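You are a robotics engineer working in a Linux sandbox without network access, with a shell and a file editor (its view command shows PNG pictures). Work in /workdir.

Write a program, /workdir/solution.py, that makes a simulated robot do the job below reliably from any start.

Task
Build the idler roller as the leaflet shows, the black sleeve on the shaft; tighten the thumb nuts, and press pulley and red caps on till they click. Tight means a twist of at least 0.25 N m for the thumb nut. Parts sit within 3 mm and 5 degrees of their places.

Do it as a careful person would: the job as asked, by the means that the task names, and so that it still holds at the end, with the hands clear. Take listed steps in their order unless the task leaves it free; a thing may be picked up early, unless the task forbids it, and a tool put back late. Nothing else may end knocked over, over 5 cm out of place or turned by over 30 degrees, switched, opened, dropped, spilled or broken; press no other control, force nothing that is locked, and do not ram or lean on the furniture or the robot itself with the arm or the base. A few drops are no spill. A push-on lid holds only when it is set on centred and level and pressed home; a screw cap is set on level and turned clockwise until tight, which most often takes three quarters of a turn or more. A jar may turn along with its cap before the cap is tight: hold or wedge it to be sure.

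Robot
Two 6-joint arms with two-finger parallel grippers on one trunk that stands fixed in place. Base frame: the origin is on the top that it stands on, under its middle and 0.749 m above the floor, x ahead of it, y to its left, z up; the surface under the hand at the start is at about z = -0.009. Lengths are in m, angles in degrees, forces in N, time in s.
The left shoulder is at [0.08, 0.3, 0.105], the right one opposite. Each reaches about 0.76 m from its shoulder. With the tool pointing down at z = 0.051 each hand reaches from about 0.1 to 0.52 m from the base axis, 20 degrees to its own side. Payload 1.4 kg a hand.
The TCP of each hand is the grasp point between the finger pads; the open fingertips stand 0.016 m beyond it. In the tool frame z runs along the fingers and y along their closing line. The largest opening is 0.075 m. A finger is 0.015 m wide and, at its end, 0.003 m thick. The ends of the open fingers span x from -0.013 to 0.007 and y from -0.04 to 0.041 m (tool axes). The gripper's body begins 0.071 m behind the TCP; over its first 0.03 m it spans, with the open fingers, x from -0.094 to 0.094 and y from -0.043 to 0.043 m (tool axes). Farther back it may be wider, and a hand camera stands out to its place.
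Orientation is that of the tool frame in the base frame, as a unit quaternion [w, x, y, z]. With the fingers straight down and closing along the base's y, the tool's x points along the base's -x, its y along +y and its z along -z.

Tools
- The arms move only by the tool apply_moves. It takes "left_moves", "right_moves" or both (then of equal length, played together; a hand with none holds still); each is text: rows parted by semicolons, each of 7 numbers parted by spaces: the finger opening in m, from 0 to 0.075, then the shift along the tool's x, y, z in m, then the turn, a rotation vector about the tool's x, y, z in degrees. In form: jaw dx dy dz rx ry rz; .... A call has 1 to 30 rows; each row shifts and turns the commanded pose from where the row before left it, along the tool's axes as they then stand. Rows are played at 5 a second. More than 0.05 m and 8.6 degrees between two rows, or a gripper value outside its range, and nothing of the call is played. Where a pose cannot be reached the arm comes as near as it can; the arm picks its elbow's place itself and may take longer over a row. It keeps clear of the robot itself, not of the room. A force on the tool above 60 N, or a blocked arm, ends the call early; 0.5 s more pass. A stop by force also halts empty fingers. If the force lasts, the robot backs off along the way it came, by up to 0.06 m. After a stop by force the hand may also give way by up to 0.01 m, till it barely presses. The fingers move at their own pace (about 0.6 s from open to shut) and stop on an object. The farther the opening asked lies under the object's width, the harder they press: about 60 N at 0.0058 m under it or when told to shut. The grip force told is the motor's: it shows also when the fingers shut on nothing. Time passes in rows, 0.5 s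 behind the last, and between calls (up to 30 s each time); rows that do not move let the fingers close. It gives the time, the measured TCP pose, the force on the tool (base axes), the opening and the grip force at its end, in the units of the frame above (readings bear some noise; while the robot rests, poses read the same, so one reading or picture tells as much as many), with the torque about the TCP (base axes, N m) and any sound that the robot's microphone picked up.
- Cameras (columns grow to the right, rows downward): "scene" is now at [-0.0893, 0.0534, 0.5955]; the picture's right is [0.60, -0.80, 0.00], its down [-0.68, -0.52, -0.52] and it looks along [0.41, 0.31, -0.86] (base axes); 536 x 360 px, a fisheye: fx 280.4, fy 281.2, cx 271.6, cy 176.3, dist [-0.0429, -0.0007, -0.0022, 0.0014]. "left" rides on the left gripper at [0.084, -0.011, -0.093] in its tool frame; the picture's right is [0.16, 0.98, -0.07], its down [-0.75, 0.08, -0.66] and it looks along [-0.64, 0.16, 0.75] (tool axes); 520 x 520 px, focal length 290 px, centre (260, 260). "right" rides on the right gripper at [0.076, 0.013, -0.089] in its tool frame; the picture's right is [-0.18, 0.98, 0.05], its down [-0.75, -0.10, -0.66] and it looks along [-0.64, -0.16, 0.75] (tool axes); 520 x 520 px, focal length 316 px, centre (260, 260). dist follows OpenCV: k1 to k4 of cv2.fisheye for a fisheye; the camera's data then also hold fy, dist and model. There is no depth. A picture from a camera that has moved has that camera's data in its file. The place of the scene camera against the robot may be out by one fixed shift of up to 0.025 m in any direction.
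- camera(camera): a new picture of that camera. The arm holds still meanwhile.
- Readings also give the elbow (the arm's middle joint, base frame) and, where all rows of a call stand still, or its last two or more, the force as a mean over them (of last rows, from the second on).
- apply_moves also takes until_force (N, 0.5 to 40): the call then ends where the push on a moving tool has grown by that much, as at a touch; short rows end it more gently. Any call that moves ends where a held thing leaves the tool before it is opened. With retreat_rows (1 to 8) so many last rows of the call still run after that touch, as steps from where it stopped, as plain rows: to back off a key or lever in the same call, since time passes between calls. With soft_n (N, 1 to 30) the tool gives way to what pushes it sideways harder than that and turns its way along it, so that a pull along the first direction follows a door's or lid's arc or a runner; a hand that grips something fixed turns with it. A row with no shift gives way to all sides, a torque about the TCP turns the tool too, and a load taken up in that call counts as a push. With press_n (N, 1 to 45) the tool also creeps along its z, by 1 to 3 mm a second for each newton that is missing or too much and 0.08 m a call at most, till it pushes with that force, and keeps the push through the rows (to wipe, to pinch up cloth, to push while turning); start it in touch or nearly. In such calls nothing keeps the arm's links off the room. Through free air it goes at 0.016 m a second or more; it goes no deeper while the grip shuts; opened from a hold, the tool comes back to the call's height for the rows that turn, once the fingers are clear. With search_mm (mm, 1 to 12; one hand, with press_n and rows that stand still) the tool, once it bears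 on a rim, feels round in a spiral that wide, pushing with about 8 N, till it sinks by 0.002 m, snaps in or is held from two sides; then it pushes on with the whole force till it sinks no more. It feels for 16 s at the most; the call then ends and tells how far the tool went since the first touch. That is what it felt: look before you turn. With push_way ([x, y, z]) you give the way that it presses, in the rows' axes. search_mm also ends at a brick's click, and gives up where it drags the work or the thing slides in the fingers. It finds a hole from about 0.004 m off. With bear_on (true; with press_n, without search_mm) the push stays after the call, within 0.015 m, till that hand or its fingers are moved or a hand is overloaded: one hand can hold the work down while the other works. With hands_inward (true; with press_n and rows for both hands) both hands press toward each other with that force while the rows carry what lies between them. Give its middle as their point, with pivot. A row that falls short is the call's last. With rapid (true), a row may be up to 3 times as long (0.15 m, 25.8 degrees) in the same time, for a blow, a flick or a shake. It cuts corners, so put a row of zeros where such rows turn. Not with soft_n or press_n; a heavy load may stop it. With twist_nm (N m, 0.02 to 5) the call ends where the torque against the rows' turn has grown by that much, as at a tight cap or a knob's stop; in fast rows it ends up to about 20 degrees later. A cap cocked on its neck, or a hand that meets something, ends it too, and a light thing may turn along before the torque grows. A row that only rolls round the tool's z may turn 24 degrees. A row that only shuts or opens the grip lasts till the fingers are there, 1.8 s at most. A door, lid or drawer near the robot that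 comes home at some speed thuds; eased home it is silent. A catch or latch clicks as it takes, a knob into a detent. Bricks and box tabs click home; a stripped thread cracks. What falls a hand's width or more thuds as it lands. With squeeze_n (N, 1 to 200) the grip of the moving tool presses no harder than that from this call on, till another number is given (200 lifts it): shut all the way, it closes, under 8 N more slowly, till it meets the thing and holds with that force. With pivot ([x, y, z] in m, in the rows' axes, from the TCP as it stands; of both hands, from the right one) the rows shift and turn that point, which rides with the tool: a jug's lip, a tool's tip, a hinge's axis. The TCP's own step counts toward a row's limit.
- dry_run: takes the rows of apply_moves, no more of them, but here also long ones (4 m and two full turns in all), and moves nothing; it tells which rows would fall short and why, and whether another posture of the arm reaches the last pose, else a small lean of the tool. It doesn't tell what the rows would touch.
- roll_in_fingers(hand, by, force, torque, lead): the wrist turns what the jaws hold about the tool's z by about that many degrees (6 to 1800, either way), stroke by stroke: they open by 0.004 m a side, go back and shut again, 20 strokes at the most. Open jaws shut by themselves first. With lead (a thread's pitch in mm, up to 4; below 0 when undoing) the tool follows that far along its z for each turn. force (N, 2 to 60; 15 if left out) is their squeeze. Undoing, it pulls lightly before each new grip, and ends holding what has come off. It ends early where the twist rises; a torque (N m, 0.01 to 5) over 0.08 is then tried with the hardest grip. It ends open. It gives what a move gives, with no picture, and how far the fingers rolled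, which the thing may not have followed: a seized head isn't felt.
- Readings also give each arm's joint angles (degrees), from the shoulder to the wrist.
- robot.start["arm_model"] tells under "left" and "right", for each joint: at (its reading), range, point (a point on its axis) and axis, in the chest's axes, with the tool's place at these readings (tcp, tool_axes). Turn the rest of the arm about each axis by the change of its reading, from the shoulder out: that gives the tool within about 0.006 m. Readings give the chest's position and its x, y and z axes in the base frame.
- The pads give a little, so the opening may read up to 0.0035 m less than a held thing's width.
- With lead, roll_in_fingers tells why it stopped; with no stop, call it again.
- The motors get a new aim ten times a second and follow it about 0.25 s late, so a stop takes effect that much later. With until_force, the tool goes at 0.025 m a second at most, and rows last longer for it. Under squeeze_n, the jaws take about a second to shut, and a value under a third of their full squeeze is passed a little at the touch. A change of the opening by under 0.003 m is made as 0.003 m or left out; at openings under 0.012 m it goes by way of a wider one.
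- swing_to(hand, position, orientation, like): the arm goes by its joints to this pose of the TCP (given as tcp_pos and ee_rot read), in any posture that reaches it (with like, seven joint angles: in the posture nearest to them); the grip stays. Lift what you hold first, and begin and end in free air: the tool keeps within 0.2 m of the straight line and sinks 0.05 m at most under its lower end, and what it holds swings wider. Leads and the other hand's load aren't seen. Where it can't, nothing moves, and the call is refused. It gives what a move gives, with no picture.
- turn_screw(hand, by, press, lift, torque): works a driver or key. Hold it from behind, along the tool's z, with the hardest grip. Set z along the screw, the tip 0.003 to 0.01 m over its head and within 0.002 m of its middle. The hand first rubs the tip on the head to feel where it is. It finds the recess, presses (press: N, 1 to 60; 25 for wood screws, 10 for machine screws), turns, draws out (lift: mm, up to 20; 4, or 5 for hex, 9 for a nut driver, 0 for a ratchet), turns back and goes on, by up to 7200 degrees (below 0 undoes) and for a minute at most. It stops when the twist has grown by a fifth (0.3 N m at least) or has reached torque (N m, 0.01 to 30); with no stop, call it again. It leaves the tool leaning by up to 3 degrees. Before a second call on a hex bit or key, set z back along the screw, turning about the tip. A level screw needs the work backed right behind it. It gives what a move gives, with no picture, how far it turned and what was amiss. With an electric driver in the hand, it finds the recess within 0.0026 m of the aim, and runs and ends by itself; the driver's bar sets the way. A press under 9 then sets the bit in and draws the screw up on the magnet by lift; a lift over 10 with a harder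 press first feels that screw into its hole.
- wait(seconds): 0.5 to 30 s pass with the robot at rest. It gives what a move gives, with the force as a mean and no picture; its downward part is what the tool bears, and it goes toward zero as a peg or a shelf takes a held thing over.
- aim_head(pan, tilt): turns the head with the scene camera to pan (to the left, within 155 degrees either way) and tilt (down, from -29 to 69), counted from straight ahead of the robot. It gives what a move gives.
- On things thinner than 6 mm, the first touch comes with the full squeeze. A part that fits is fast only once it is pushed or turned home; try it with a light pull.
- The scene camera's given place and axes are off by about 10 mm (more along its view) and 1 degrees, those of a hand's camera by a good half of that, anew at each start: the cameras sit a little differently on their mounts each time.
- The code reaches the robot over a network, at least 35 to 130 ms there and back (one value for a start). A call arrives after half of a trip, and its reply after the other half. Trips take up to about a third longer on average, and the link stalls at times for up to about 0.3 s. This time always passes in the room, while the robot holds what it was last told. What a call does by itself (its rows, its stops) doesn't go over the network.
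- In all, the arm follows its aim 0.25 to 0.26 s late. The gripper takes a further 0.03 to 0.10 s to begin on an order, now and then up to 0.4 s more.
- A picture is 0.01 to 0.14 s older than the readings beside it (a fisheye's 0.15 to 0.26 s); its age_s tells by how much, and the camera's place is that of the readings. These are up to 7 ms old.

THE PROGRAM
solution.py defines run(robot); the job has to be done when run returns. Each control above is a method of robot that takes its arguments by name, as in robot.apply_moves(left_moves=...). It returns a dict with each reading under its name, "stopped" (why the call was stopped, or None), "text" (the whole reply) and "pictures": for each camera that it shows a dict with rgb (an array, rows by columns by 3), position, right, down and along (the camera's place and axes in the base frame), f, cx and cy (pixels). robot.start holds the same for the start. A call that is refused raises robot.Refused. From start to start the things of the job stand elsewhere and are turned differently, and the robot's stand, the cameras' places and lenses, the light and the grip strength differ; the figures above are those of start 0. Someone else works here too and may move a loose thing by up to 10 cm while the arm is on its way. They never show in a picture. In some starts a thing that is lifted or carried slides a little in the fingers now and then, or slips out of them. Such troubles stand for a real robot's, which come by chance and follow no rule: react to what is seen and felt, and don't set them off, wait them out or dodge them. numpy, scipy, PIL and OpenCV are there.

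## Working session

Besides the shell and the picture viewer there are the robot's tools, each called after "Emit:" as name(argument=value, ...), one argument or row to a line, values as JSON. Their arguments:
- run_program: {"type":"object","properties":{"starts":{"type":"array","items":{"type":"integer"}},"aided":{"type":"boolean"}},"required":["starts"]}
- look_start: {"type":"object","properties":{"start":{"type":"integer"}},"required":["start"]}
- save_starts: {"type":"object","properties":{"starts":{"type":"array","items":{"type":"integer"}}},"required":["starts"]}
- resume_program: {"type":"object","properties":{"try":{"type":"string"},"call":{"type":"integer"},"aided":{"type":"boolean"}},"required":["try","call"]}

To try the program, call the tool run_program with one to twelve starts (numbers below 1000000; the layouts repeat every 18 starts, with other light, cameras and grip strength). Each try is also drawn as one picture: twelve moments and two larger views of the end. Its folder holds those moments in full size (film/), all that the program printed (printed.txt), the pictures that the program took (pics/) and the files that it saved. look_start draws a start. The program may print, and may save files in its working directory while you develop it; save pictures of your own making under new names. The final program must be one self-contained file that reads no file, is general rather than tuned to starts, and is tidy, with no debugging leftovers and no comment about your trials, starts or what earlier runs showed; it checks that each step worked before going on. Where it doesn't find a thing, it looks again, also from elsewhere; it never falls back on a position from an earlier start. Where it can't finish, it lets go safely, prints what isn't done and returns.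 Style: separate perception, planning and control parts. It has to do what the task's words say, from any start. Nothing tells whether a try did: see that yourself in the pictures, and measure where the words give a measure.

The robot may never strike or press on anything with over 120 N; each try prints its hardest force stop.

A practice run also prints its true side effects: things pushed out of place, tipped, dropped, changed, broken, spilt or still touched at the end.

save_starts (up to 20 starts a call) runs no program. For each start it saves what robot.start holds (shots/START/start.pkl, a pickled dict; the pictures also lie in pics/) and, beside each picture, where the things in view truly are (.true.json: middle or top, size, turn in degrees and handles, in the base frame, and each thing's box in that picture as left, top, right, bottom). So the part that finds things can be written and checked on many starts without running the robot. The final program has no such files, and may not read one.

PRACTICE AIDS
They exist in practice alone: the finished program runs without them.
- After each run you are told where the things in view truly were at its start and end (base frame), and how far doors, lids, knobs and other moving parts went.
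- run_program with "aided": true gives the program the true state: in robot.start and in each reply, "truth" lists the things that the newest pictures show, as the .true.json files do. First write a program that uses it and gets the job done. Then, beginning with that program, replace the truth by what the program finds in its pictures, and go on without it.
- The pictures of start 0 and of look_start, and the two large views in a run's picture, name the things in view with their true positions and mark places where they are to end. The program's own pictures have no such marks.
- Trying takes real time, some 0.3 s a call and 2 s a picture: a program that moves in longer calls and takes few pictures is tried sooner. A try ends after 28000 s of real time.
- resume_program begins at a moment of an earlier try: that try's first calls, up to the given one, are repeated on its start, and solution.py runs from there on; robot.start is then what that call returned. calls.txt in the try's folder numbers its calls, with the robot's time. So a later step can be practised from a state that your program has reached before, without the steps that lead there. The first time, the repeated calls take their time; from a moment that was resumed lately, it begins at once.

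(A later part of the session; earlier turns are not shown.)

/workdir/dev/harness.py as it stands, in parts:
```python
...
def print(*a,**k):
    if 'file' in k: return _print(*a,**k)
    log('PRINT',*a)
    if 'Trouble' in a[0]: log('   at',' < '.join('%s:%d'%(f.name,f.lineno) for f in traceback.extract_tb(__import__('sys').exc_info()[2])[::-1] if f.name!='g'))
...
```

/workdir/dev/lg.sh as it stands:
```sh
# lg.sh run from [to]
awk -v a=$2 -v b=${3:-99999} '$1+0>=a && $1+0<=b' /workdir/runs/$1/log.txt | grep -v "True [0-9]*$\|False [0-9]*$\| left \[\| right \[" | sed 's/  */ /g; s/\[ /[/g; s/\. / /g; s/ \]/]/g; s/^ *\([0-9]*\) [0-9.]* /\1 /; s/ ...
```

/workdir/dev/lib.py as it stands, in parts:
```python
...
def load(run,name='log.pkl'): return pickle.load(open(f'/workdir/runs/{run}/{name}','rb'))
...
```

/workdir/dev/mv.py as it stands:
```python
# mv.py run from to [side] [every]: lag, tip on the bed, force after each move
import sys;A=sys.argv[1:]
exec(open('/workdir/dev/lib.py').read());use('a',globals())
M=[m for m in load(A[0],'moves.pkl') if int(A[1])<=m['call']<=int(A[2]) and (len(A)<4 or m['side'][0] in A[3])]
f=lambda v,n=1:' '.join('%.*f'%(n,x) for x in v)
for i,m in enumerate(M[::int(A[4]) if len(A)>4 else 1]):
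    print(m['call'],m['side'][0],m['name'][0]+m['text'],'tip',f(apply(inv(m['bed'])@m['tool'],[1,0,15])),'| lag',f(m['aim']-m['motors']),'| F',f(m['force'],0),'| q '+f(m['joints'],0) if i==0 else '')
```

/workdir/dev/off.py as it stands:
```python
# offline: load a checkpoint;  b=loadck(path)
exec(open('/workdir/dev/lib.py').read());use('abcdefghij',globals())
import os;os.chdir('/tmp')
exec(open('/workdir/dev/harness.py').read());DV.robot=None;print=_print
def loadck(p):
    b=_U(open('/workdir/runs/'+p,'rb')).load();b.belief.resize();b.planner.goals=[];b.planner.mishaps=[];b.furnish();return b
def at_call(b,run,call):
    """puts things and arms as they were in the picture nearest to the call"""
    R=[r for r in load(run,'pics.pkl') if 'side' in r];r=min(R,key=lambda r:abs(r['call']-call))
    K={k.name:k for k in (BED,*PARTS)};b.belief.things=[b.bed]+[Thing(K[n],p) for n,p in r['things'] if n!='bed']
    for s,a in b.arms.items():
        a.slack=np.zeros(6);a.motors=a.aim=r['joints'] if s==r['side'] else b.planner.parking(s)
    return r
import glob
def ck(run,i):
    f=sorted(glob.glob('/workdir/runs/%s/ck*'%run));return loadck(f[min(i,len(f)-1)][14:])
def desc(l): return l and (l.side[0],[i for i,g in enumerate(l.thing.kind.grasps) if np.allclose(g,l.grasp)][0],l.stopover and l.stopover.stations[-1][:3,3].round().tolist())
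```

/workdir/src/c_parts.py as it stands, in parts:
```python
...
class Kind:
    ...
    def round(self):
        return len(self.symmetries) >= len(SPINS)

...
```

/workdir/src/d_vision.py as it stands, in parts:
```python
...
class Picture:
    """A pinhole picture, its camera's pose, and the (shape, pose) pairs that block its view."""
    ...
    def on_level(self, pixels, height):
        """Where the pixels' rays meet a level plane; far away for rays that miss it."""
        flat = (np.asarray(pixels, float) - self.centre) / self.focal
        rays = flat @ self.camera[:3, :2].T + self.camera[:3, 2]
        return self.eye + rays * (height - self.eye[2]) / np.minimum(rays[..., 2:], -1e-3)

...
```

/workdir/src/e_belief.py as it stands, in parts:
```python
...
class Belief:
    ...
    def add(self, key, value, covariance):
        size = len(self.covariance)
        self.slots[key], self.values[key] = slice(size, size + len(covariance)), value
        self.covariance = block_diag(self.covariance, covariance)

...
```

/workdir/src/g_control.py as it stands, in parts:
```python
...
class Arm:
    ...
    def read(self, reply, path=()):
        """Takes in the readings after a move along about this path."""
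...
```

View /workdir/v/a.png

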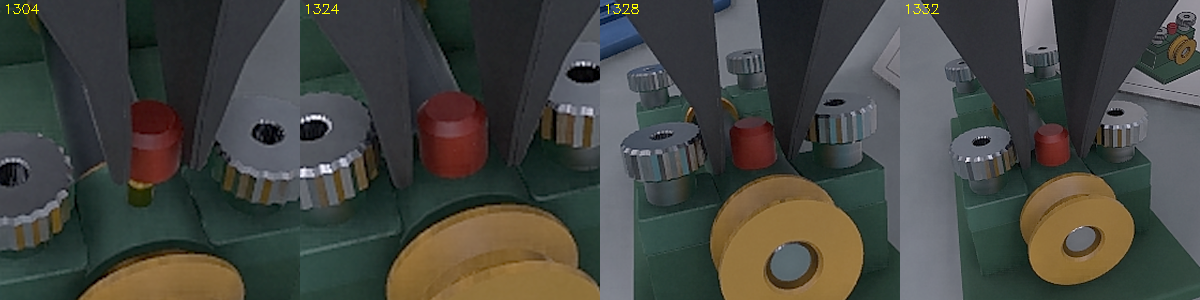

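```bash
cd /workdir; W=150 sh dev/lg.sh 054_start74 712 770 | grep -v "^[0-9]* bed s"; python dev/mv.py 054_start74 724 752 r 1 | cut -c1-200; python dev/mv.py 054_start74 724 752 l 1 | cut -c1-200
```

```text
712 twist 0.05 29 False [-0.09 -0.07 0.04] 21.6
717 thumb nut s0.73 v1.00 [0.5 -1.4 1.1 0 -0.1 -0] m1
717 measure True thumb nut [52.8 26 46.4]
717 TRUTH thumb nut [51.9 25.3 57] -82.0 0 belief [52.8 26 55.7]
718 settle True 1 [-0.4 -1.3 0.1 0.1 -0 1.4]
719 grip 22.0 22.75 [-0.8 0 0.1 0 0 0]
721 twist 0.05 29 False [0.05 -0.2 0.05] 22.0
726 thumb nut s0.73 v1.00 [0.5 -1 1.1 -0.1 -0.1 0] m0
726 measure True thumb nut [52.8 26.1 46.2]
726 TRUTH thumb nut [52.8 25.5 56] 53.0 0 belief [52.8 26.1 55.5]
728 settle True 2 [0.5 -0.7 0.7 -0.7 0.3 1.2]
729 grip 21.2 22.75 [0.8 0 0.6 0 0 0]
731 twist 0.03 29 False [-0.07 0.05 0.01] 21.2
736 thumb nut s0.73 v1.00 [0.3 -0.7 0.8 -0.1 0.1 0] m0
736 measure True thumb nut [52.8 26.1 45.9]
736 TRUTH thumb nut [52.1 25.4 55] -171.0 0 belief [52.8 26.1 55.2]
744 settle False 8 [-4.2 -1.3 0.7 -0.2 -1.8 2.4]
745 PRINT Trouble with the far right thumb nut: the fingers missed the thumb nut.
745 at grip:2170 < screw_on_nut:2650 < persist:2397
751 bed NOT SEEN s0.23 v0.59 [5.2 -1.1 2.5 -0.1 -0.6 -0] m18
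754 thumb nut s0.70 v1.00 [0.6 0.2 -1.4 -0.3 -0.2 0] m1
754 measure True thumb nut [52.7 26.1 45.6]
754 TRUTH thumb nut [52.3 25.7 55] -163.0 0 belief [52.7 26 54.8]
757 thumb nut s0.70 v1.00 [0.3 -0.7 0.9 -0.1 0.1 0] m0
757 measure True thumb nut [52.7 26 45.4]
757 TRUTH thumb nut [52.3 25.7 55] -163.0 0 belief [52.7 26 54.7]
760 settle True 3 [-0.3 -0.3 -0.5 0.2 0.3 0.6]
761 grip 21.6 22.75 [-0.6 0 -0.4 0 0 0]
724 r aJ tip 48.6 23.8 53.5 | lag -0.8 -2.1 1.2 1.0 -0.8 10.5 | F 4 2 -1 | q 22 13 14 -26 2 91
725 r aJ tip 49.2 25.9 54.5 | lag -0.1 -0.9 -0.1 1.0 -0.7 0.6 | F 3 2 1 
727 r aJ tip 52.7 28.6 57.4 | lag -0.0 -0.9 -0.3 1.8 -0.8 0.5 | F 4 2 0 
728 r aJ tip 53.4 26.0 57.3 | lag -0.1 -0.7 -0.4 1.6 0.8 0.5 | F 3 2 -0 
729 r aJ tip 53.1 26.0 57.2 | lag -0.1 -0.7 -0.4 1.7 0.7 0.4 | F 3 1 1 
730 r aJ tip 52.7 25.2 57.0 | lag -0.4 1.9 -1.5 1.6 -1.1 -2.3 | F -2 0 1 
731 r aJ tip 51.5 26.0 56.9 | lag 0.7 -0.4 0.5 0.4 -1.3 -2.9 | F 4 2 3 
732 r aJ tip 51.7 26.2 56.8 | lag 0.2 0.1 -0.2 0.0 -0.2 1.0 | F 1 1 2 
733 r aJ tip 51.5 26.6 56.8 | lag 0.2 0.1 -0.2 0.2 -0.2 0.5 | F 2 0 0 
734 r aJ tip 35.0 14.5 56.4 | lag -1.9 -1.4 1.6 0.6 -4.0 11.4 | F -0 5 2 
735 r aJ tip 35.9 14.8 55.7 | lag -1.1 -0.3 0.0 0.4 -4.4 1.1 | F 1 6 2 
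737 r aJ tip 49.4 26.1 55.7 | lag -0.8 1.3 -0.4 0.4 -4.7 0.6 | F -2 4 1 
738 r aJ tip 49.6 25.4 55.6 | lag -0.7 1.3 -0.4 1.6 -4.8 0.6 | F -3 5 1 
739 r aJ tip 49.5 25.4 55.5 | lag -0.7 1.3 -0.4 1.7 -4.9 0.9 | F -3 5 0 
740 r aJ tip 58.2 25.7 56.1 | lag -0.5 1.2 -0.4 0.9 -2.8 -0.7 | F -1 -0 1 
741 r aJ tip 59.2 31.5 57.5 | lag 0.5 1.3 -0.5 -0.1 -0.8 0.6 | F 0 -1 -0 
742 r aJ tip 57.8 30.0 57.2 | lag 0.5 1.2 -0.4 1.5 2.4 0.5 | F -0 -1 4 
743 r aJ tip 57.5 29.8 57.1 | lag 0.5 1.2 -0.4 1.5 3.5 -1.1 | F -1 -1 4 
744 r aJ tip 57.4 29.5 57.0 | lag 0.5 1.2 -0.4 1.6 4.2 -1.1 | F 1 -0 7 
745 r aJ tip 51.6 17.7 54.3 | lag 0.5 1.2 -0.4 -0.0 0.6 -0.5 | F 0 -1 0 
747 r aJ tip 51.6 17.7 54.3 | lag 0.5 1.2 -0.4 -0.0 0.6 -0.5 | F 0 -1 2 
748 r aJ tip 53.6 13.5 91.3 | lag 0.6 -0.8 -2.1 1.6 0.5 -0.6 | F 0 -0 -3 
749 r s tip 52.6 14.8 94.8 | lag 0.5 -0.8 -1.3 1.1 0.5 -0.5 | F 1 -0 -1 
750 r aJ tip 54.6 -46.5 179.4 | lag -0.3 -1.0 -1.1 0.9 -0.9 -0.8 | F -0 0 -2 
752 r s tip 29.5 -63.1 179.7 | lag -0.3 -1.0 -1.1 0.9 -0.9 -0.7 | F 0 0 -2 
746 l aJ tip -578.4 -335.9 122.8 | lag 0.3 -0.5 0.6 0.5 -0.7 -0.5 | F 1 1 1 | q 60 -10 22 -12 1 -0
```

```bash
cd /workdir; W=150 sh dev/lg.sh 054_start74 1104 1140 | grep -v "^[0-9]* bed s"; (python dev/mv.py 054_start74 1103 1136 r 1;python dev/mv.py 054_start74 1103 1136 l 1) | cut -c1-100
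```

```text
1105 thumb nut s0.67 v1.00 [0.8 -1 0.6 0.1 -0.1 -0] m1
1105 measure True thumb nut [-52.7 26 44.2]
1105 TRUTH thumb nut [-52.4 25.5 55] 82.0 0 belief [-52.7 26 53.5]
1107 settle True 2 [-0.4 -0.2 0.1 -0.2 0.1 -1.5]
1108 grip 22.0 22.73 [-0.4 0 0.1 0 0 0]
1117 twist 0.33 29 True [-0.1 0.11 0.33] 21.6
1122 bed NOT SEEN s0.19 v0.30 [2.3 -2.8 -0.3 -0.1 -0 0.2] m7
1122 measure False thumb nut [-52.7 26 44.2]
1122 TRUTH thumb nut [-52.7 26.1 54] -119.0 0 belief [-52.7 26 53.5]
1123 bed NOT SEEN s0.25 v0.31 [6.4 -5.1 -0.4 -0 -0.1 0] m23
1123 measure False thumb nut [-52.7 26 44.2]
1123 TRUTH thumb nut [-52.7 26.1 54] -119.0 0 belief [-52.7 26 53.5]
1123 PRINT Trouble with the far left thumb nut: the nut is not seen on its stud.
1123 at screw_on_nut:2648 < persist:2397
1132 thumb nut s0.65 v0.90 [1.2 0.2 -1.8 0 -0 -0] m0
1132 measure True thumb nut [-52.7 26 44.5]
1132 TRUTH thumb nut [-52.7 26.1 54] -119.0 0 belief [-52.7 26 53.8]
1135 bed NOT SEEN s0.24 v0.30 [3.6 -3.4 -0.2 -0.1 -0 0.4] m14
1135 measure False thumb nut [-52.7 26 44.5]
1135 TRUTH thumb nut [-52.2 25.9 54] -123.0 0 belief [-52.7 26 53.8]
1136 bed NOT SEEN s0.26 v0.31 [3.8 -3.5 -0.4 -0.1 0 0.5] m10
1136 measure False thumb nut [-52.7 26 44.5]
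1136 TRUTH thumb nut [-52.2 25.9 54] -123.0 0 belief [-52.7 26 53.8]
1136 PRINT Trouble with the far left thumb nut: the nut is not seen on its stud.
1136 at screw_on_nut:2648 < persist:2397
1103 r aJ tip -67.6 19.1 55.3 | lag -1.8 -2.3 2.7 -0.3 -2.5 10.6 | F 4 3 1 | q 32 24 -1 -21 4 93
1104 r aJ tip -54.6 25.7 53.0 | lag 0.1 -1.4 0.7 -0.2 -0.8 0.5 | F 3 2 0 
1106 r aJ tip -50.5 27.8 54.6 | lag 0.8 -1.3 0.6 -0.2 -1.0 -1.0 | F 4 2 1 
1107 r aJ tip -51.7 27.0 54.7 | lag 0.8 -1.3 0.6 -0.1 -1.0 -0.7 | F 3 2 0 
1108 r aJ tip -51.7 27.0 54.7 | lag 0.7 -1.3 0.6 -0.1 -0.9 -0.6 | F 4 1 -0 
1109 r aJ tip -51.9 26.0 53.0 | lag 0.4 4.0 0.9 1.0 1.6 -2.8 | F -2 -2 10 
1110 r aJ tip -52.0 25.3 52.9 | lag -0.6 3.7 1.4 0.6 1.7 -2.8 | F -2 0 11 
1111 r aJ tip -51.7 25.2 52.9 | lag -0.6 3.7 1.5 0.6 1.4 -2.8 | F -2 1 10 
1112 r aJ tip -51.5 25.0 52.7 | lag -0.4 3.6 1.8 0.6 1.2 -2.6 | F -2 0 10 
1113 r aJ tip -51.7 24.7 52.6 | lag -0.3 3.5 1.8 0.6 0.8 -2.6 | F -1 -0 10 
1114 r aJ tip -51.9 24.9 52.2 | lag -0.1 1.4 2.8 -0.0 0.7 -2.6 | F 4 2 11 
1115 r aJ tip -52.4 24.9 52.3 | lag 0.1 1.4 2.8 -0.0 0.4 -1.8 | F 4 0 11 
1116 r aJ tip -53.1 24.6 52.1 | lag 0.2 1.5 2.6 0.2 0.1 -2.9 | F 3 -0 10 
1117 r aJ tip -53.6 24.5 51.5 | lag 0.4 1.4 2.7 0.3 -0.0 -4.0 | F 4 -1 11 
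1118 r aJ tip -52.8 25.8 52.2 | lag 0.2 0.1 -0.0 -0.0 -0.1 1.0 | F -0 1 2 
1119 r aJ tip -52.5 25.8 52.2 | lag 0.3 0.1 -0.0 -0.0 -0.1 0.4 | F 0 1 1 
1120 r s tip -52.5 25.8 52.3 | lag 0.1 0.1 -0.0 -0.0 -0.1 0.5 | F 0 0 1 
1121 r aJ tip -68.4 19.0 54.7 | lag -1.0 -1.1 1.1 -0.2 -3.7 1.0 | F 2 3 0 
1125 r aJ tip -68.5 19.1 54.7 | lag -1.0 -1.1 1.1 -0.2 -3.6 0.7 | F 2 5 1 
1126 r aJ tip -58.5 24.9 93.3 | lag -0.3 -1.5 -1.2 0.8 -0.8 0.3 | F 1 0 -1 
1127 r s tip -58.4 24.9 93.4 | lag -0.3 -1.5 -1.2 0.8 -0.8 0.3 | F 0 -0 -2 
1128 r aJ tip 45.3 -55.9 179.3 | lag -0.3 -1.0 1.0 0.7 -0.8 -0.7 | F 3 2 1 
1130 r s tip 42.9 -60.1 179.3 | lag -0.3 -1.0 1.0 0.8 -0.8 -0.6 | F 2 1 2 
1131 r aJ tip -51.0 25.1 83.5 | lag 0.4 1.0 -1.1 0.8 -0.7 -0.6 | F -5 -3 -2 
1133 r aJ tip -51.5 25.1 59.3 | lag -0.3 -1.9 1.1 -1.0 0.7 -0.7 | F 5 2 2 
1134 r aJ tip -67.1 19.8 55.2 | lag -1.0 -1.1 0.9 0.0 -3.6 1.0 | F 2 4 1 
1124 l aJ tip -632.2 -281.2 122.4 | lag 0.2 -0.4 0.5 0.6 -0.7 -0.5 | F 1 0 1 | q 60 -10 23 -12 1 -0
```

```bash
cd /workdir; W=150 sh dev/lg.sh 054_start78 1363 1500 | grep -v "^[0-9]* bed s\|ramp\|red cap s0" | head -70
```

```text
1363 measure True red cap [54.2 0.4 52.5]
1363 TRUTH red cap [53.7 -0.5 57] -149.0 0 belief [54.1 0.4 58.5]
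1363 == RESULT 15 True she[-53.2 -0.4 27]/0 she[-53.7 0.5 41]/180 she[53.2 0.4 41]/180 sha[4.5 -0 33]/90 sle[0 0 33.]/90 cap[-52.3 0.1 46]/0 cap[53.7 
1363 == CHECKPOINT setting on the right red cap cpu 94.3
1363 == STEP 16 pressing the right red cap home
1363 == RESULT 16 True she[-53.2 -0.4 27]/0 she[-53.7 0.5 41]/180 she[53.2 0.4 41]/180 sha[4.5 -0 33]/90 sle[0 0 33.]/90 cap[-52.3 0.1 46]/0 cap[53.7 
1363 == CHECKPOINT pressing the right red cap home cpu 94.3
1363 == STEP 17 setting on the left red cap
1369 settle True 0 [-1.1 -1.3 -1.6 0 -0.5 -0.1]
1372 settle True 1 [-0.1 0.1 -0.9 0.2 0.3 -0]
1373 grip 12.2 13.21 [0.3 0 -1 0 0 0]
1380 settle True 1 [-0.4 0.1 0 -0.2 -0.1 -0.1]
1392 red cap NOT SEEN s0.11 v1.00 [5.3 2.7 0.4 -0.1 0 0] m6
1393 red cap NOT SEEN s0.14 v1.00 [5.4 2.5 0.5 -0.2 0.1 0] m6
1394 red cap NOT SEEN s0.13 v0.81 [-7.2 -29.2 1.2 -0.1 -0.1 -0] m22
1394 PRINT Trouble with setting on the left red cap: the red cap is not where it was.
1394 at see:2133 < take:2186 < fetch:2241 < set_on_red_cap:2676 < persist:2397
1410 settle True 1 [-1.4 0.4 -0.7 0 0 -0.1]
1412 red cap NOT SEEN s0.57 v1.00 [0.1 -1.9 -0.1 -0.5 0.1 0.1] m2
1413 red cap NOT SEEN s0.56 v1.00 [0.1 -3.3 -0.3 -0.5 0.4 -0.2] m1
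1413 PRINT Trouble with setting on the left red cap: the red cap is not where it was.
1413 at see:2133 < take:2192 < fetch:2241 < set_on_red_cap:2676 < persist:2397
1433 settle True 0 [-2.4 -0.9 0.8 0.1 -0.4 0.2]
1439 settle False 4 [-0.6 -1.2 2.7 0.3 -0.7 -0.6]
1443 settle False 4 [-1.3 -1 1.5 0.4 -0.7 -0.2]
1445 grip 12.2 13.21 [3.7 0 -0.8 0 0 0]
1447 HELD red cap 0.88 [-1 -0 -1 0 8 -0.]
1454 settle False 3 [-2.4 2.8 -1.8 0.1 -1.2 -0.4]
1465 settle True 0 [-1.2 0.6 -0.7 0.3 -0.4 0.1]
1471 settle False 4 [0.3 1.6 1.7 -0 0.5 1.1]
1475 settle False 4 [-1.3 1.7 0.3 -0.2 0.3 0.3]
1477 grip 12.2 13.21 [0.8 0 0.9 0 0 0]
1482 bearing cap NOT SEEN s0.45 v0.15 [-0.4 -0.6 0 0.1 -0 0.1] m2
1482 measure False bearing cap [-53.5 0 33.2]
1482 TRUTH bearing cap [-52.3 0.1 46] 64.0 0 belief [-53.5 -0 45.2]
1483 HELD red cap 0.71 [2 0 0 1 9 0.]
1488 settle True 3 [0.2 0 -0.8 0.1 0.7 -0]
1489 TRUTH red cap [-55.4 1.9 64] 159.0 173 belief [-53.4 0.6 67.1]
```

```bash
cd /workdir; grep " LEG\|BETTER" runs/054_start78/log.txt | tail -22 | cut -c1-120; W=150 sh dev/lg.sh 054_start78 1363 1394 | cut -c1-90; python - <<'E'
import pickle
R=pickle.load(open('/workdir/runs/054_start78/pics.pkl','rb'));l=None
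for r in R:
    s=[(t['centre'],t['tilt'],t['yaw']) for t in r['truth'] if t['name']=='nipple cap' and t['centre'][2]<.05]
    if s!=l and s and (r['call']>1300 or r['call']<90): print(r['call'],s);l=s
E
python dev/show.py 054_start78 5 260 1367:red:2.5 1375:red:2.5 1386:red:2.5 1392:red:4 1409:red:2.5 1412:red:2.5 1431:red:2.5 1447:red:2.5 1463:red:2.5 1489:red:2.5
```

```text
 504  695.3  LEG shell [180.  31.   2.] left [33] None
 537  734.1  LEG bearing cap [ 357. -237.   11.] right [11] None
 570  780.6  LEG bearing cap [ 365. -184.   11.] right [11] [150. -30.  -5.]
 596  814.6  LEG bearing cap [148. -31.   7.] left [9] None
 636  870.6  LEG thumb nut [ 271. -166.    8.] right [5] None
 791 1173.7  LEG thumb nut [ 259. -129.    8.] right [5] None
 934 1453.0  LEG thumb nut [ 240. -239.    9.] right [5] [210.  30.  -5.]
 958 1488.1  LEG thumb nut [210.  29.   5.] left [5] None
1127 1802.9  LEG thumb nut [ 244. -288.    8.] right [6] [150.  30.  -5.]
1154 1845.6  LEG thumb nut [150.  29.   4.] left [5] None
1320 2155.9  LEG red cap [ 320. -299.    5.] right [10] None
1363 2220.8  LEG red cap [ 381. -320.    5.] right [10] [210.  30.  -5.]
1385 2255.1  LEG red cap [210.  29.   1.] left [10] None
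1403 2289.4  LEG red cap [214. -25.   1.] left [22] [208.  55.   4.]
1424 2325.8  LEG red cap [214. -28.   1.] left [22] [208.  55.   4.]
1459 2388.3  LEG red cap [209.  60.   2.] left [21] None
1526 2489.2  LEG red cap [212.  64.   1.] left [21] [151.  29.  -3.]
1556 2530.3  LEG red cap [153.  29.   1.] left [10] None
1619 2625.6  LEG red cap [152.  28.   1.] left [10] None
1682 2715.9  LEG red cap [154.  29.   1.] left [12] None
1741 2813.3  LEG red cap [152.  30.   1.] left [9] None
1805 2903.9  LEG red cap [151.  31.   1.] left [7] None
1363 bed s0.73 v0.47 [0.3 -0.9 -0.1 -0.1 -0 -0.1] m1
1363 red cap s0.85 v1.00 [0.8 -0.8 0.6 -0.4 0.8 0] m0
1363 measure True red cap [54.2 0.4 52.5]
1363 TRUTH red cap [53.7 -0.5 57] -149.0 0 belief [54.1 0.4 58.5]
1363 == RESULT 15 True she[-53.2 -0.4 27]/0 she[-53.7 0.5 41]/180 she[53.2 0.4 41]/180 sha
1363 == CHECKPOINT setting on the right red cap cpu 94.3
1363 == STEP 16 pressing the right red cap home
1363 == RESULT 16 True she[-53.2 -0.4 27]/0 she[-53.7 0.5 41]/180 she[53.2 0.4 41]/180 sha
1363 == CHECKPOINT pressing the right red cap home cpu 94.3
1363 == STEP 17 setting on the left red cap
1366 red cap s0.84 v1.00 [-0.8 1.3 -0.2 0 0.1 0] m0
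1367 red cap s0.84 v1.00 [0.1 0 -0.1 0.1 -0 -0] m0
1369 red cap s0.87 v1.00 [-0.1 -0.7 -0.2 0.5 -0.1 0] m4
1369 settle True 0 [-1.1 -1.3 -1.6 0 -0.5 -0.1]
1371 red cap s0.86 v1.00 [0.5 0.2 -0.4 -0.3 0 -0.1] m1
1372 settle True 1 [-0.1 0.1 -0.9 0.2 0.3 -0]
1373 grip 12.2 13.21 [0.3 0 -1 0 0 0]
1375 red cap s0.74 v0.58 [0.1 0.1 0.2 -0.6 0.2 0] m0
1375 red cap s0.74 v0.57 [-0.2 0.1 0.6 -0.7 0 -0] m0
1378 red cap s0.70 v0.57 [0 -0 -0 -0.2 -0.1 0] m0
1378 red cap s0.69 v0.56 [0 -0 -0.1 -0.6 -0 0] m0
1380 settle True 1 [-0.4 0.1 0 -0.2 -0.1 -0.1]
1385 red cap s0.79 v1.00 [0.4 -0.4 -0.1 -0.1 0 -0] m0
1392 red cap NOT SEEN s0.11 v1.00 [5.3 2.7 0.4 -0.1 0 0] m6
1393 red cap NOT SEEN s0.14 v1.00 [5.4 2.5 0.5 -0.2 0.1 0] m6
1394 red cap NOT SEEN s0.13 v0.81 [-7.2 -29.2 1.2 -0.1 -0.1 -0] m22
1394 PRINT Trouble with setting on the left red cap: the red cap is not where it was.
1394 at see:2133 < take:2186 < fetch:2241 < set_on_red_cap:2676 < persist:2397
42 [([0.313, -0.299, 0.005], 0, 54.0), ([0.373, -0.321, 0.005], 0, 9.0)]
52 [([0.373, -0.321, 0.005], 0, 9.0)]
55 [([0.313, -0.299, 0.005], 0, 54.0), ([0.373, -0.321, 0.005], 0, 9.0)]
1336 [([0.314, -0.299, 0.029], 0, 54.0)]
1366 [([0.373, -0.321, 0.005], 0, 9.0)]
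1375 [([0.373, -0.321, 0.028], 0, 9.0)]
1378 [([0.206, 0.03, 0.024], 1, 80.0)]
1385 [([0.21, 0.029, 0.001], 0, 80.0)]
1392 [([0.214, -0.026, 0.001], 0, 79.0)]
1447 [([0.216, -0.027, 0.023], 1, 80.0)]
1450 [([0.21, 0.059, 0.021], 68, -14.0)]
1459 [([0.21, 0.059, 0.001], 90, -24.0)]
1479 [([0.208, 0.06, 0.021], 91, -25.0)]
1516 [([0.207, 0.058, 0.024], 84, -24.0)]
1523 [([0.21, 0.065, 0.001], 90, -22.0)]
1546 [([0.209, 0.064, 0.022], 91, -24.0)]
1549 [([0.15, 0.032, 0.023], 167, 87.0)]
1556 [([0.153, 0.03, 0.001], 180, 90.0)]
1571 [([0.153, 0.032, 0.024], 179, 90.0)]
1610 [([0.152, 0.029, 0.023], 179, 89.0)]
1632 [([0.154, 0.033, 0.024], 180, 89.0)]
1673 [([0.151, 0.032, 0.022], 179, 89.0)]
1679 [([0.153, 0.031, 0.001], 180, 89.0)]
1697 [([0.153, 0.029, 0.024], 179, 89.0)]
1732 [([0.154, 0.032, 0.023], 178, 90.0)]
1754 [([0.152, 0.034, 0.025], 179, 90.0)]
1796 [([0.151, 0.031, 0.024], 179, 91.0)]
1802 [([0.151, 0.034, 0.001], 180, 91.0)]
1819 [([0.15, 0.035, 0.024], 180, 91.0)]
```

View /workdir/v/a.png

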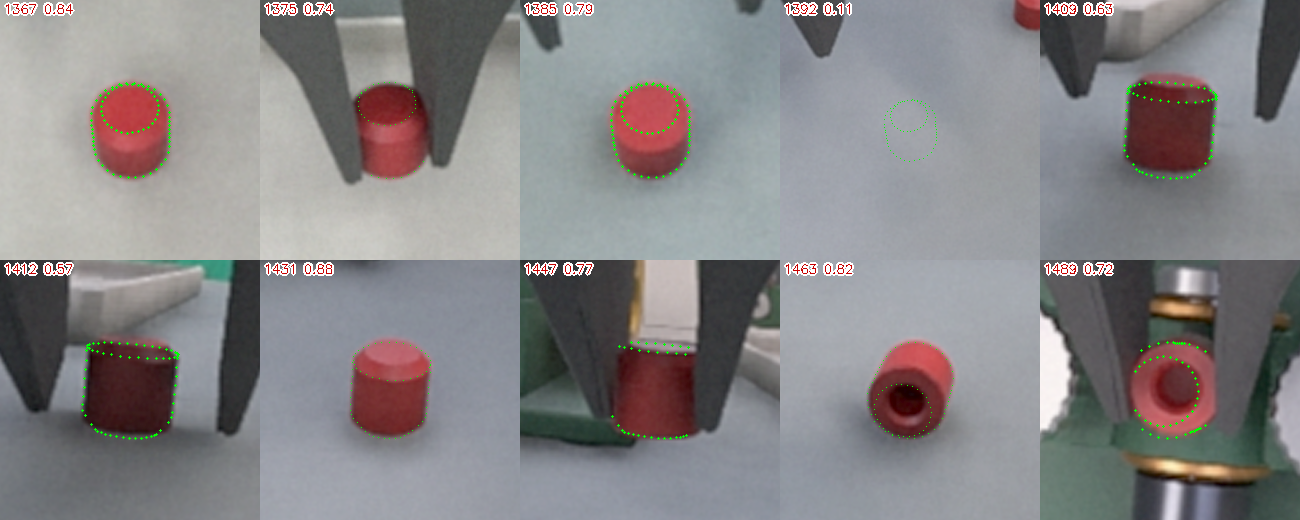

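```bash
cd /workdir; cat src/b_solids.py
```

```text
# ======================================================================================
# Models: solids, with their edges (for the cameras) and distances (for planning)
# ======================================================================================

ALONG_X = pose(matrix=np.array([Y, Z, X]).T)


def arc(centre, radius, start, end, count=16):
    angles = np.radians(np.linspace(start, end, count + 1))
    return list(zip(centre[0] + radius * np.cos(angles), centre[1] + radius * np.sin(angles)))


def rectangle(a0, a1, b0, b1):
    return [(a0, b0), (a1, b0), (a1, b1), (a0, b1)]


def polygon_sides(polygon):
    """Start, end, outward normal and the previous side's normal of every side."""
    start = np.array(polygon, float)
    end = np.roll(start, -1, 0)
    way = np.sign(np.sum(start[:, 0] * end[:, 1] - start[:, 1] * end[:, 0]))
    normals = unit(end - start)[:, ::-1] * [way, -way]
    return zip(start, end, normals, np.roll(normals, 1, 0))


class Outline:
    """Signed distance to a polygon, from a table."""

    CELLS = 5.0

    def __init__(self, polygon):
        polygon = np.array(polygon, float)
        self.low = polygon.min(0) - 6
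        self.size = np.ceil((polygon.max(0) + 6 - self.low) * self.CELLS).astype(int)
        inside = np.zeros(self.size[::-1], np.uint8)
        corners = np.round((polygon - self.low) * self.CELLS * 16).astype(np.int32)
        cv2.fillPoly(inside, [corners], 1, shift=4)
        self.table = (cv2.distanceTransform(1 - inside, cv2.DIST_L2, 5) + inside
                      - cv2.distanceTransform(inside, cv2.DIST_L2, 5)) / self.CELLS

    def __call__(self, a, b):
        i, j = (a - self.low[0]) * self.CELLS, (b - self.low[1]) * self.CELLS
        column, row = np.clip(i, 0, self.size[0] - 1), np.clip(j, 0, self.size[1] - 1)
        return (self.table[(row + 0.5).astype(int), (column + 0.5).astype(int)]
                + np.hypot(i - column, j - row) / self.CELLS)


class Solid:
    """Points along edges; each edge is (start, end, normal of one face, of the other)."""

    def __init__(self, edges, frame, spacing):
        start, end, first, second = (np.array(column, float) for column in zip(*edges))
        counts = np.maximum(1, np.round(norm(end - start) / spacing + 0.013)).astype(int)
        index = np.repeat(np.arange(len(counts)), counts)
        share = np.concatenate([(np.arange(count) + 0.5) / count for count in counts])
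        self.points = apply(frame, start[index] + (end - start)[index] * share[:, None])
        self.tangents, self.first, self.second = (
            unit(v)[index] @ frame[:3, :3].T for v in (end - start, first, second))
        self.lengths = (norm(end - start) / counts)[index]
        corners = apply(frame, np.vstack([start, end]))
        self.low, self.high, self.local = corners.min(0), corners.max(0), inv(frame)


class Prism(Solid):
    def __init__(self, polygon, z0, z1, frame=np.eye(4), spacing=2.0):
        edges = []
        for a, b, normal, before in polygon_sides(polygon):
            edges += [([*a, z0], [*b, z0], [*normal, 0], -Z), ([*a, z1], [*b, z1], [*normal, 0], Z),
                      ([*a, z0], [*a, z1], [*normal, 0], [*before, 0])]
        super().__init__(edges, frame, spacing)
        self.outline, self.z0, self.z1 = Outline(polygon), z0, z1

    def distance(self, points):
        x, y, z = np.moveaxis(apply(self.local, points), -1, 0)
        return np.maximum(self.outline(x, y), np.maximum(self.z0 - z, z - self.z1))


class Box(Solid):
    """An obstacle only: its one edge is its diagonal."""

    def __init__(self, *bounds):
        super().__init__([(bounds[::2], bounds[1::2], Z, Z)], np.eye(4), 2.0)

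    def distance(self, points):
        outside = np.maximum(self.low - points, points - self.high)
        return norm(np.maximum(outside, 0)) + np.minimum(outside.max(-1), 0)


class Lathe(Solid):
    """A profile of (radius, z) turned about z, fully or through the half with y > 0."""

    def __init__(self, profile, frame=np.eye(4), half=False, facets=40, spacing=1.5):
        def at(p, t):
            return [p[0] * np.cos(t), p[0] * np.sin(t), p[1]]

        h = np.pi / facets
        angles = 2 * h * np.arange(facets // 2 if half else facets)
        edges = []
        for a, b, normal, before in polygon_sides(profile):
            if a[0] > 0:
                edges += [(at(a, t), at(a, t + 2 * h), at(normal, t + h), at(before, t + h))
                          for t in angles]
            if a[0] + b[0] > 0 and abs(normal[0]) > 0.05:
                edges += [(at(a, t), at(b, t), at(normal, t - h), at(normal, t + h))
                          for t in angles[int(half):]]
            if half:
                edges += [(at(a, t), at(b, t), at(normal, t), -Y) for t in (0, np.pi)]
        super().__init__(edges, frame, spacing)
        self.outline, self.half = Outline([(r or -5, z) for r, z in profile]), half

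    def distance(self, points):
        x, y, z = np.moveaxis(apply(self.local, points), -1, 0)
        distance = self.outline(np.hypot(x, y), z)
        return np.maximum(distance, -y) if self.half else distance


class Mouth(Solid):
    """The rim of a hole in a face that looks along z: an edge without a body."""

    def __init__(self, radius, frame):
        sides = polygon_sides(arc((0, 0), radius, 0, 342, 19))
        super().__init__([([*a, 0], [*b, 0], Z, -Z * 0) for a, b, _, _ in sides], frame, 1.5)

    def distance(self, points):
        return np.full(points.shape[:-1], np.inf)


class Finger(Solid):
    """A finger, lofted through four rails that run from its tip to its root."""

    def __init__(self, rails):
        def normal(a, k):
            b = (a + 1) % 4
            n = np.cross(rails[b, k + 1] - rails[a, k], rails[a, k + 1] - rails[b, k])
            outward = rails[[a, b], k:k + 2].mean((0, 1)) - rails[:, k:k + 2].mean((0, 1))
            return n * np.sign(n @ outward)

        edges = [(rails[a, 0], rails[(a + 1) % 4, 0], normal(a, 0), Z) for a in range(4)]
        edges += [(rails[a, k], rails[a, k + 1], normal(a, k), normal((a - 1) % 4, k))
                  for a in range(4) for k in range(rails.shape[1] - 1)]
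        super().__init__(edges, np.eye(4), 2.0)
        self.rails = rails[:, ::-1]

    def distance(self, points):
        x, y, z = np.moveaxis(points, -1, 0)
        corners = [[np.interp(z, rail[:, 2], rail[:, k]) for k in (0, 1)] for rail in self.rails]
        way = np.sign(self.rails[1, 0, 1] - self.rails[0, 0, 1])
        sides = [way * ((x - ax) * (by - ay) - (y - ay) * (bx - ax)) / np.hypot(bx - ax, by - ay)
                 for (ax, ay), (bx, by) in zip(corners, corners[1:] + corners[:1])]
        return np.maximum.reduce([*sides, z - self.high[2], self.low[2] - z])


class Shape:
    """A union of solids, scaled."""

    def __init__(self, solids, scale=1.0):
        self.solids, self.scale = solids, scale
        self.points, self.lengths, self.tangents, self.first, self.second = (
            np.concatenate([getattr(solid, name) for solid in solids])
            for name in ("points", "lengths", "tangents", "first", "second"))
        self.points = self.points * scale
        self.weights = np.minimum(self.lengths / 1.5, 1.0)
        self.round = len(solids) == 1 and isinstance(solids[0], Lathe) and not solids[0].half
        self.sharp = np.sum(self.first * self.second, 1) < 0.6
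        self.low, self.high = self.points.min(0), self.points.max(0)
        self.middle, self.radius = (self.low + self.high) / 2, norm(self.high - self.low) / 2

    def distance(self, points):
        return np.min([solid.distance(points / self.scale) for solid in self.solids], 0) * self.scale

    def hides(self, eye, points, depth=0.25):
        """Which points' lines of sight pass more than depth inside this shape."""
        points, eye = points / self.scale, eye / self.scale
        hidden = np.zeros(len(points), bool)
        ray = np.where(eye == points, 1e-9, eye - points)
        grow = max(0.0, -depth)
        for solid in self.solids:
            a, b = (solid.low - grow - points) / ray, (solid.high + grow - points) / ray
            enter = np.maximum(np.minimum(a, b).max(1), 0)
            leave = np.minimum(np.maximum(a, b).min(1), 1)
            i = np.flatnonzero((leave > enter + 1e-3) & ~hidden)
            if len(i):
                t = enter[i, None] + (leave - enter)[i, None] * np.linspace(0.01, 0.99, 24)
                samples = points[i, None] + t[..., None] * ray[i, None]
                hidden[i] = solid.distance(samples).min(1) < -depth
        return hidden

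    def contour(self, eye):
        """Indices of the points on outlines and sharp edges that are seen from eye."""
        ray = eye - self.points
        first, second = np.sum(ray * self.first, 1) > 0, np.sum(ray * self.second, 1) > 0
        index = np.flatnonzero((first != second) | (self.sharp & first))
        return index[~self.hides(eye, self.points[index])]

    @functools.lru_cache(maxsize=None)
    def _coarse_contour(self, direction):
        index = self.contour(self.middle + unit(direction) * max(220.0, 3 * self.radius))
        along = np.cumsum(self.lengths[index])
        return index[np.searchsorted(along, (np.arange(90) + 0.5) / 90 * along[-1])]

    def coarse_contour(self, eye):
        """Evenly spread contour points for about this direction of view."""
        return self._coarse_contour(tuple(np.round(unit(eye - self.middle) * 9)))
```

```bash
cd /workdir; cat dev/lib.py; python dev/show.py 054_start78 4 330 1463:red:1.2 1556:red:1.2 1564:red:1.2 1523:red:1.2
```

```text
import glob,pickle,time,sys
def src(*names):
    return ''.join(open(glob.glob(f'/workdir/src/{n}_*.py')[0]).read() for n in names)
def use(names,g):
    for n in names:
        f=glob.glob(f'/workdir/src/{n}_*.py')[0];exec(compile(open(f).read(),f,'exec'),g)
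import numpy as np,cv2
np.set_printoptions(precision=2,suppress=True,linewidth=200)
def load(run,name='log.pkl'): return pickle.load(open(f'/workdir/runs/{run}/{name}','rb'))
def grid(ims,cols,out='/workdir/v/a.png'):
    h=max(i.shape[0] for i in ims);w=max(i.shape[1] for i in ims)
    ims=[cv2.copyMakeBorder(np.ascontiguousarray(i),0,h-i.shape[0],0,w-i.shape[1],0) for i in ims]
    while len(ims)%cols: ims.append(np.zeros_like(ims[0]))
    cv2.imwrite(out,np.vstack([np.hstack(ims[i:i+cols]) for i in range(0,len(ims),cols)])[:,:,::-1])
def overlay(pic,items,size=260,text='',flip=True,gamma=.7,pad=1.25,full=False):
    """items: (shape,pose[,blockers])"""
    U=[]
    for it in items:
        i,_=pic.contour(*it);U.append(pic.trace(it[0],i,it[1])[1])
    u=U[0] if len(U) and len(U[0]) and not full else np.array([[0,0],pic.size]);c=(u.min(0)+u.max(0))/2;r=(u.max(0)-u.min(0)).max()/2*(1 if full else pad)+(0 if full else 4);s=size/2/r*(-1 if flip else 1)
    im=cv2.warpAffine(pic.rgb,np.array([[s,0,size/2-c[0]*s],[0,s,size/2-c[1]*s]]),(size,size),flags=cv2.INTER_CUBIC)
    im=(255*(im/255.)**gamma).astype(np.uint8)
    for u,col in zip(U,[(0,255,0),(255,0,255),(255,255,0),(0,255,255),(255,0,0)]*9):
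        for p in ((u-c)*s+size/2): cv2.circle(im,tuple(np.round(p).astype(int).tolist()),0 if abs(s)<2.5 else 1,col,-1)
    cv2.putText(im,text,(3,13),0,.42,(255,255,255),3);cv2.putText(im,text,(3,13),0,.42,(200,0,0))
    return im
def plot(series,w=500,h=300,title='',xl=None,yl=None,line=False):
    im=np.full((h,w,3),255,np.uint8);X=np.concatenate([np.asarray(s[0],float) for s in series]);Y=np.concatenate([np.asarray(s[1],float) for s in series])
    xl=xl or (X.min()-1e-9,X.max()+1e-9);yl=yl or (Y.min()-1e-9,Y.max()+1e-9)
    px=lambda x,y:(int(40+(x-xl[0])/(xl[1]-xl[0])*(w-50)),int(np.clip(h-20-(y-yl[0])/(yl[1]-yl[0])*(h-40),0,h-1)))
    for t in np.linspace(0,1,7):
        x=xl[0]+t*(xl[1]-xl[0]);y=yl[0]+t*(yl[1]-yl[0])
        cv2.line(im,px(x,yl[0]),px(x,yl[1]),(220,)*3);cv2.line(im,px(xl[0],y),px(xl[1],y),(220,)*3)
        cv2.putText(im,'%.3g'%x,(px(x,0)[0]-12,h-5),0,.35,0);cv2.putText(im,'%.3g'%y,(0,px(0,y)[1]+3),0,.35,0)
    for s,c in zip(series,[(255,0,0),(0,0,255),(0,160,0),(200,0,200),(0,0,0),(255,150,0),(0,200,200)]*5):
        P=[px(x,y) for x,y in zip(*s)]
        for p in P: cv2.circle(im,p,2,c,-1)
        if line: cv2.polylines(im,[np.array(P)],False,c)
    cv2.putText(im,title,(50,14),0,.5,0);return im
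```

View /workdir/v/a.png

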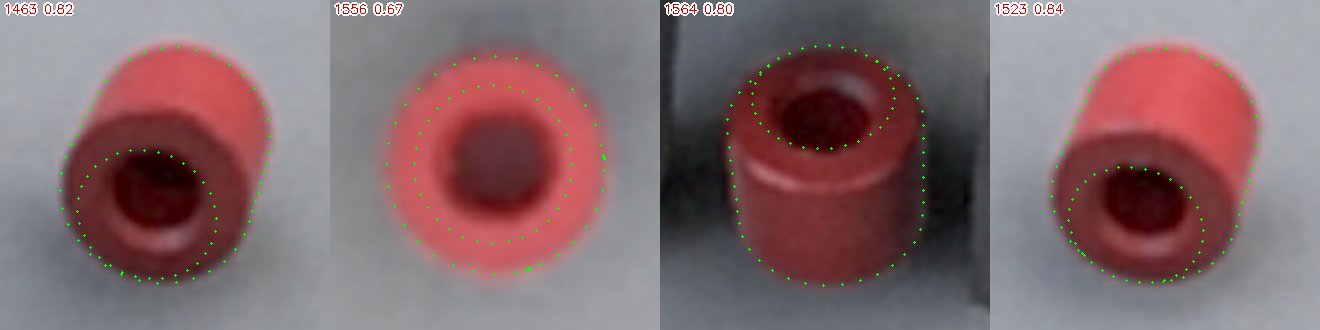

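```bash
cd /workdir; cat > dev/tru.py <<'E'
# tru.py RUN name from to : true places of loose things of that name when they change
import pickle,sys
R=pickle.load(open('/workdir/runs/%s/pics.pkl'%sys.argv[1],'rb'));seen=set()
for r in R:
    for t in r['truth']:
        s=(tuple(round(x*1000) for x in t['centre']),t['tilt'],t['yaw'])
        if sys.argv[2] in t['name'] and s not in seen:
            seen.add(s)
            if int(sys.argv[3])<=r['call']<=int(sys.argv[4]): print(r['call'],*s,end='; ')
print()
E
W=130 sh dev/lg.sh 054_start76 1154 1296 | grep -v "^[0-9]* bed s\| at " | head -60; python dev/tru.py 054_start76 nut 1155 1300
```

```text
1154 == RESULT 13 True she[-57.2 0 28]/0 she[58.2 0.1 28]/0 she[-57.2 0 44]/180 she[58.2 0.1 44]/180 sha[6 0.5 36]/90 sle[2 0.2 35
1154 == CHECKPOINT the far left thumb nut cpu 115.18
1154 == STEP 14 the near left thumb nut
1157 thumb nut NOT SEEN s0.00 v0.00 [0 0 0 0 0 0.] m0
1158 thumb nut NOT SEEN s0.00 v0.00 [0 0 0 0 0 0.] m0
1159 thumb nut NOT SEEN s0.00 v0.00 [0 0 0 0 0 0.] m0
1159 PRINT Trouble with the near left thumb nut: the thumb nut is not where it was.
1174 thumb nut NOT SEEN s0.00 v0.00 [0 0 0 0 0 0.] m0
1174 PRINT Trouble with the near left thumb nut: no hand can bring a thumb nut to its place.
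1215 thumb nut s0.59 v1.00 [-0 3.3 3.3 1.5 -0.2 0.3] m1
1215 PRINT Trouble with the near left thumb nut: no hand can bring a thumb nut to its place.
1235 thumb nut s0.62 v1.00 [1.4 -1.2 14.4 0.4 -0 0.1] m8
1238 thumb nut NOT SEEN s0.07 v1.00 [-8.5 -1.8 -5.3 2.2 2.2 3.4] m12
1239 thumb nut NOT SEEN s0.04 v1.00 [-8.5 0.8 -1.3 -1.2 -1.2 -1.6] m10
1240 thumb nut NOT SEEN s0.11 v1.00 [-15.6 -6.8 -0.5 0.3 0.2 0.3] m7
1240 PRINT Trouble with the near left thumb nut: the thumb nut is not where it was.
1262 thumb nut s0.58 v1.00 [-3.2 -3.8 5.6 -28.9 13.6 7] m4
1266 thumb nut NOT SEEN s0.12 v1.00 [-2.7 0.9 -1.8 1.7 -1 0.4] m2
1267 thumb nut NOT SEEN s0.15 v1.00 [-4.5 1.4 -1.9 2.7 -1.4 0.9] m4
1268 thumb nut NOT SEEN s0.10 v0.92 [2.2 -21.4 2.8 -9 4.1 27.4] m17
1268 PRINT Trouble with the near left thumb nut: the thumb nut is not where it was.
1278 thumb nut NOT SEEN s0.47 v1.00 [-1.3 -3.1 -1.4 3.2 -1.6 0.9] m0
1278 PRINT Trouble with the near left thumb nut: no hand can bring a thumb nut to its place.
1286 thumb nut s0.64 v1.00 [-0.9 2.7 0.5 0.1 -0 0.1] m0
1286 PRINT Trouble with the near left thumb nut: no hand can bring a thumb nut to its place.
1295 thumb nut s0.64 v1.00 [-0.5 1.4 6.5 1.9 -0.3 0] m2
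1295 PRINT Trouble with the near left thumb nut: no hand can bring a thumb nut to its place.
1295 == RESULT 14 False she[58.2 0.1 28]/0 she[-57.2 0 44]/180 she[58.2 0.1 44]/180 sha[6 0.5 36]/90 cap[-57.2 0 49]/0 cap[58.2 0.
1295 END cpu 182.19
1157 (361, 136, 56) 0 123.0; 
```

```bash
cd /workdir; awk '$1>=916' runs/054_start76/log.txt | grep "LEG\|PRINT\|>>" | cut -c1-150; python dev/tru.py 054_start76 nut 916 1010; grep -A22 "RESULT 0" runs/054_start76/log.txt | grep nut; python - <<'E'
exec(open('/workdir/dev/off.py').read())
R=load('054_start76','pics.pkl')
for r in R:
    if 'side' in r and (925<r['call']<1000 or r['call']>1154):
        n=[t for t in r['truth'] if t['name']=='thumb nut' and t['centre'][2]<.045]
        P=Picture(np.zeros((520,520,3),np.uint8),r['focal'],r['centre'],r['camera'])
        print(r['call'],r['side'][0],P.on_level([260,200],0)[:2].round().astype(int).tolist(),len(n),end=' | ')
E
```

```text
 916 1451.2  LEG thumb nut [ 273. -357.   11.] right [5] [210.  30.  -3.]
 942 1490.3  LEG thumb nut [209.  30.   8.] left [5] None
 957 1516.4   >> apply_moves {} stopped in row 5 (left hand): the held thing left the tool; the commanded pose is now the measured one
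 957 1516.4 PRINT Trouble with the far left thumb nut: stopped in row 5 (left hand): the held thing left the tool; the commanded pose is now the measu
 982 1567.3  LEG thumb nut [ 282. -292.   12.] right [5] [210.  30.  -2.]
1009 1607.0  LEG thumb nut [213.  26.   8.] left [5] None
1154 1879.8  LOWLEG thumb nut [338. 162.  10.] left [10] [123. -30.  -1.]
1154 1879.8  LEG thumb nut [338. 162.  10.] left [10] [123. -30.  -1.]
1159 1893.5 PRINT Trouble with the near left thumb nut: the thumb nut is not where it was.
1174 1917.8 PRINT Trouble with the near left thumb nut: no hand can bring a thumb nut to its place.
1215 1999.2 PRINT Trouble with the near left thumb nut: no hand can bring a thumb nut to its place.
1235 2068.9  LEG thumb nut [-33. 542.  11.] left [0] [179. -28.  -0.]
1240 2076.5 PRINT Trouble with the near left thumb nut: the thumb nut is not where it was.
1262 2117.1  LOWLEG thumb nut [175. 859.  11.] left [10] [153.  30.  -0.]
1262 2117.1  LEG thumb nut [175. 859.  11.] left [10] [153.  30.  -0.]
1268 2125.6 PRINT Trouble with the near left thumb nut: the thumb nut is not where it was.
1278 2149.4 PRINT Trouble with the near left thumb nut: no hand can bring a thumb nut to its place.
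1286 2169.9 PRINT Trouble with the near left thumb nut: no hand can bring a thumb nut to its place.
1295 2191.5 PRINT Trouble with the near left thumb nut: no hand can bring a thumb nut to its place.
921 (295, 25, 56) 0 105.0; 931 (255, -363, 35) 0 -113.0; 934 (206, 25, 29) 1 -83.0; 942 (208, 25, 7) 0 -83.0; 963 (225, 24, 10) 90 -79.0; 997 (266, -299, 35) 0 73.0; 1000 (206, 25, 29) 0 -107.0; 1009 (212, 22, 7) 0 -105.0; 1009 (236, 28, 8) 68 -77.0; 
  80  120.0    thumb nut [ 282.  -288.9    9. ] [ 0. -0.  1.] 0.0 False
  80  120.0    thumb nut [ 287.6 -221.7    8.2] [0. 0. 1.] -0.0 False
  80  120.0    thumb nut [ 272.  -354.9    8.3] [ 0. -0.  1.] 0.0 False
  80  120.0    thumb nut [ 279.1 -159.8    8.2] [ 0. -0.  1.] 0.0 False
927 r [236, -370] 2 | 931 r [250, -363] 2 | 934 r [189, 10] 2 | 942 r [195, 19] 2 | 948 l [209, 38] 2 | 949 l [209, 38] 2 | 951 l [202, 52] 2 | 953 l [196, 58] 2 | 963 l [418, 93] 2 | 966 l [263, 22] 2 | 969 l [157, 68] 2 | 974 r [254, -83] 2 | 979 l [383, 33] 2 | 982 l [262, 191] 2 | 987 r [277, -277] 2 | 988 r [277, -277] 2 | 990 r [271, -264] 2 | 993 r [268, -259] 2 | 997 r [276, -270] 2 | 1157 l [348, 126] 1 | 1158 l [348, 126] 1 | 1159 l [348, 126] 1 | 1165 l [413, 94] 1 | 1168 l [378, 176] 1 | 1171 l [244, 222] 1 | 1174 l [459, 107] 1 | 1179 l [401, 122] 1 | 1182 l [384, 91] 1 | 1185 l [277, 152] 1 | 1188 l [433, 4] 1 | 1191 l [449, 234] 1 | 1196 r [281, -45] 1 | 1201 l [310, 220] 1 | 1204 l [234, 104] 1 | 1207 l [406, 119] 1 | 1212 r [398, -112] 1 | 1215 r [155, 230] 1 | 1223 l [412, 65] 1 | 1229 r [122, 246] 1 | 1235 l [150, 403] 1 | 1238 l [-67, 522] 1 | 1239 l [-67, 522] 1 | 1240 l [-67, 522] 1 | 1247 l [395, 96] 1 | 1250 l [66, 563] 1 | 1253 l [104, 469] 1 | 1256 l [64, 690] 1 | 1259 l [82, 632] 1 | 1262 l [63, 763] 1 | 1266 l [250, 881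] 1 | 1267 l [250, 881] 1 | 1268 l [250, 881] 1 | 1275 l [402, 123] 1 | 1278 l [153, 788] 1 | 1283 l [381, 107] 1 | 1286 l [222, 794] 1 | 1291 l [396, 69] 1 | 1295 l [67, 762] 1 | 
```

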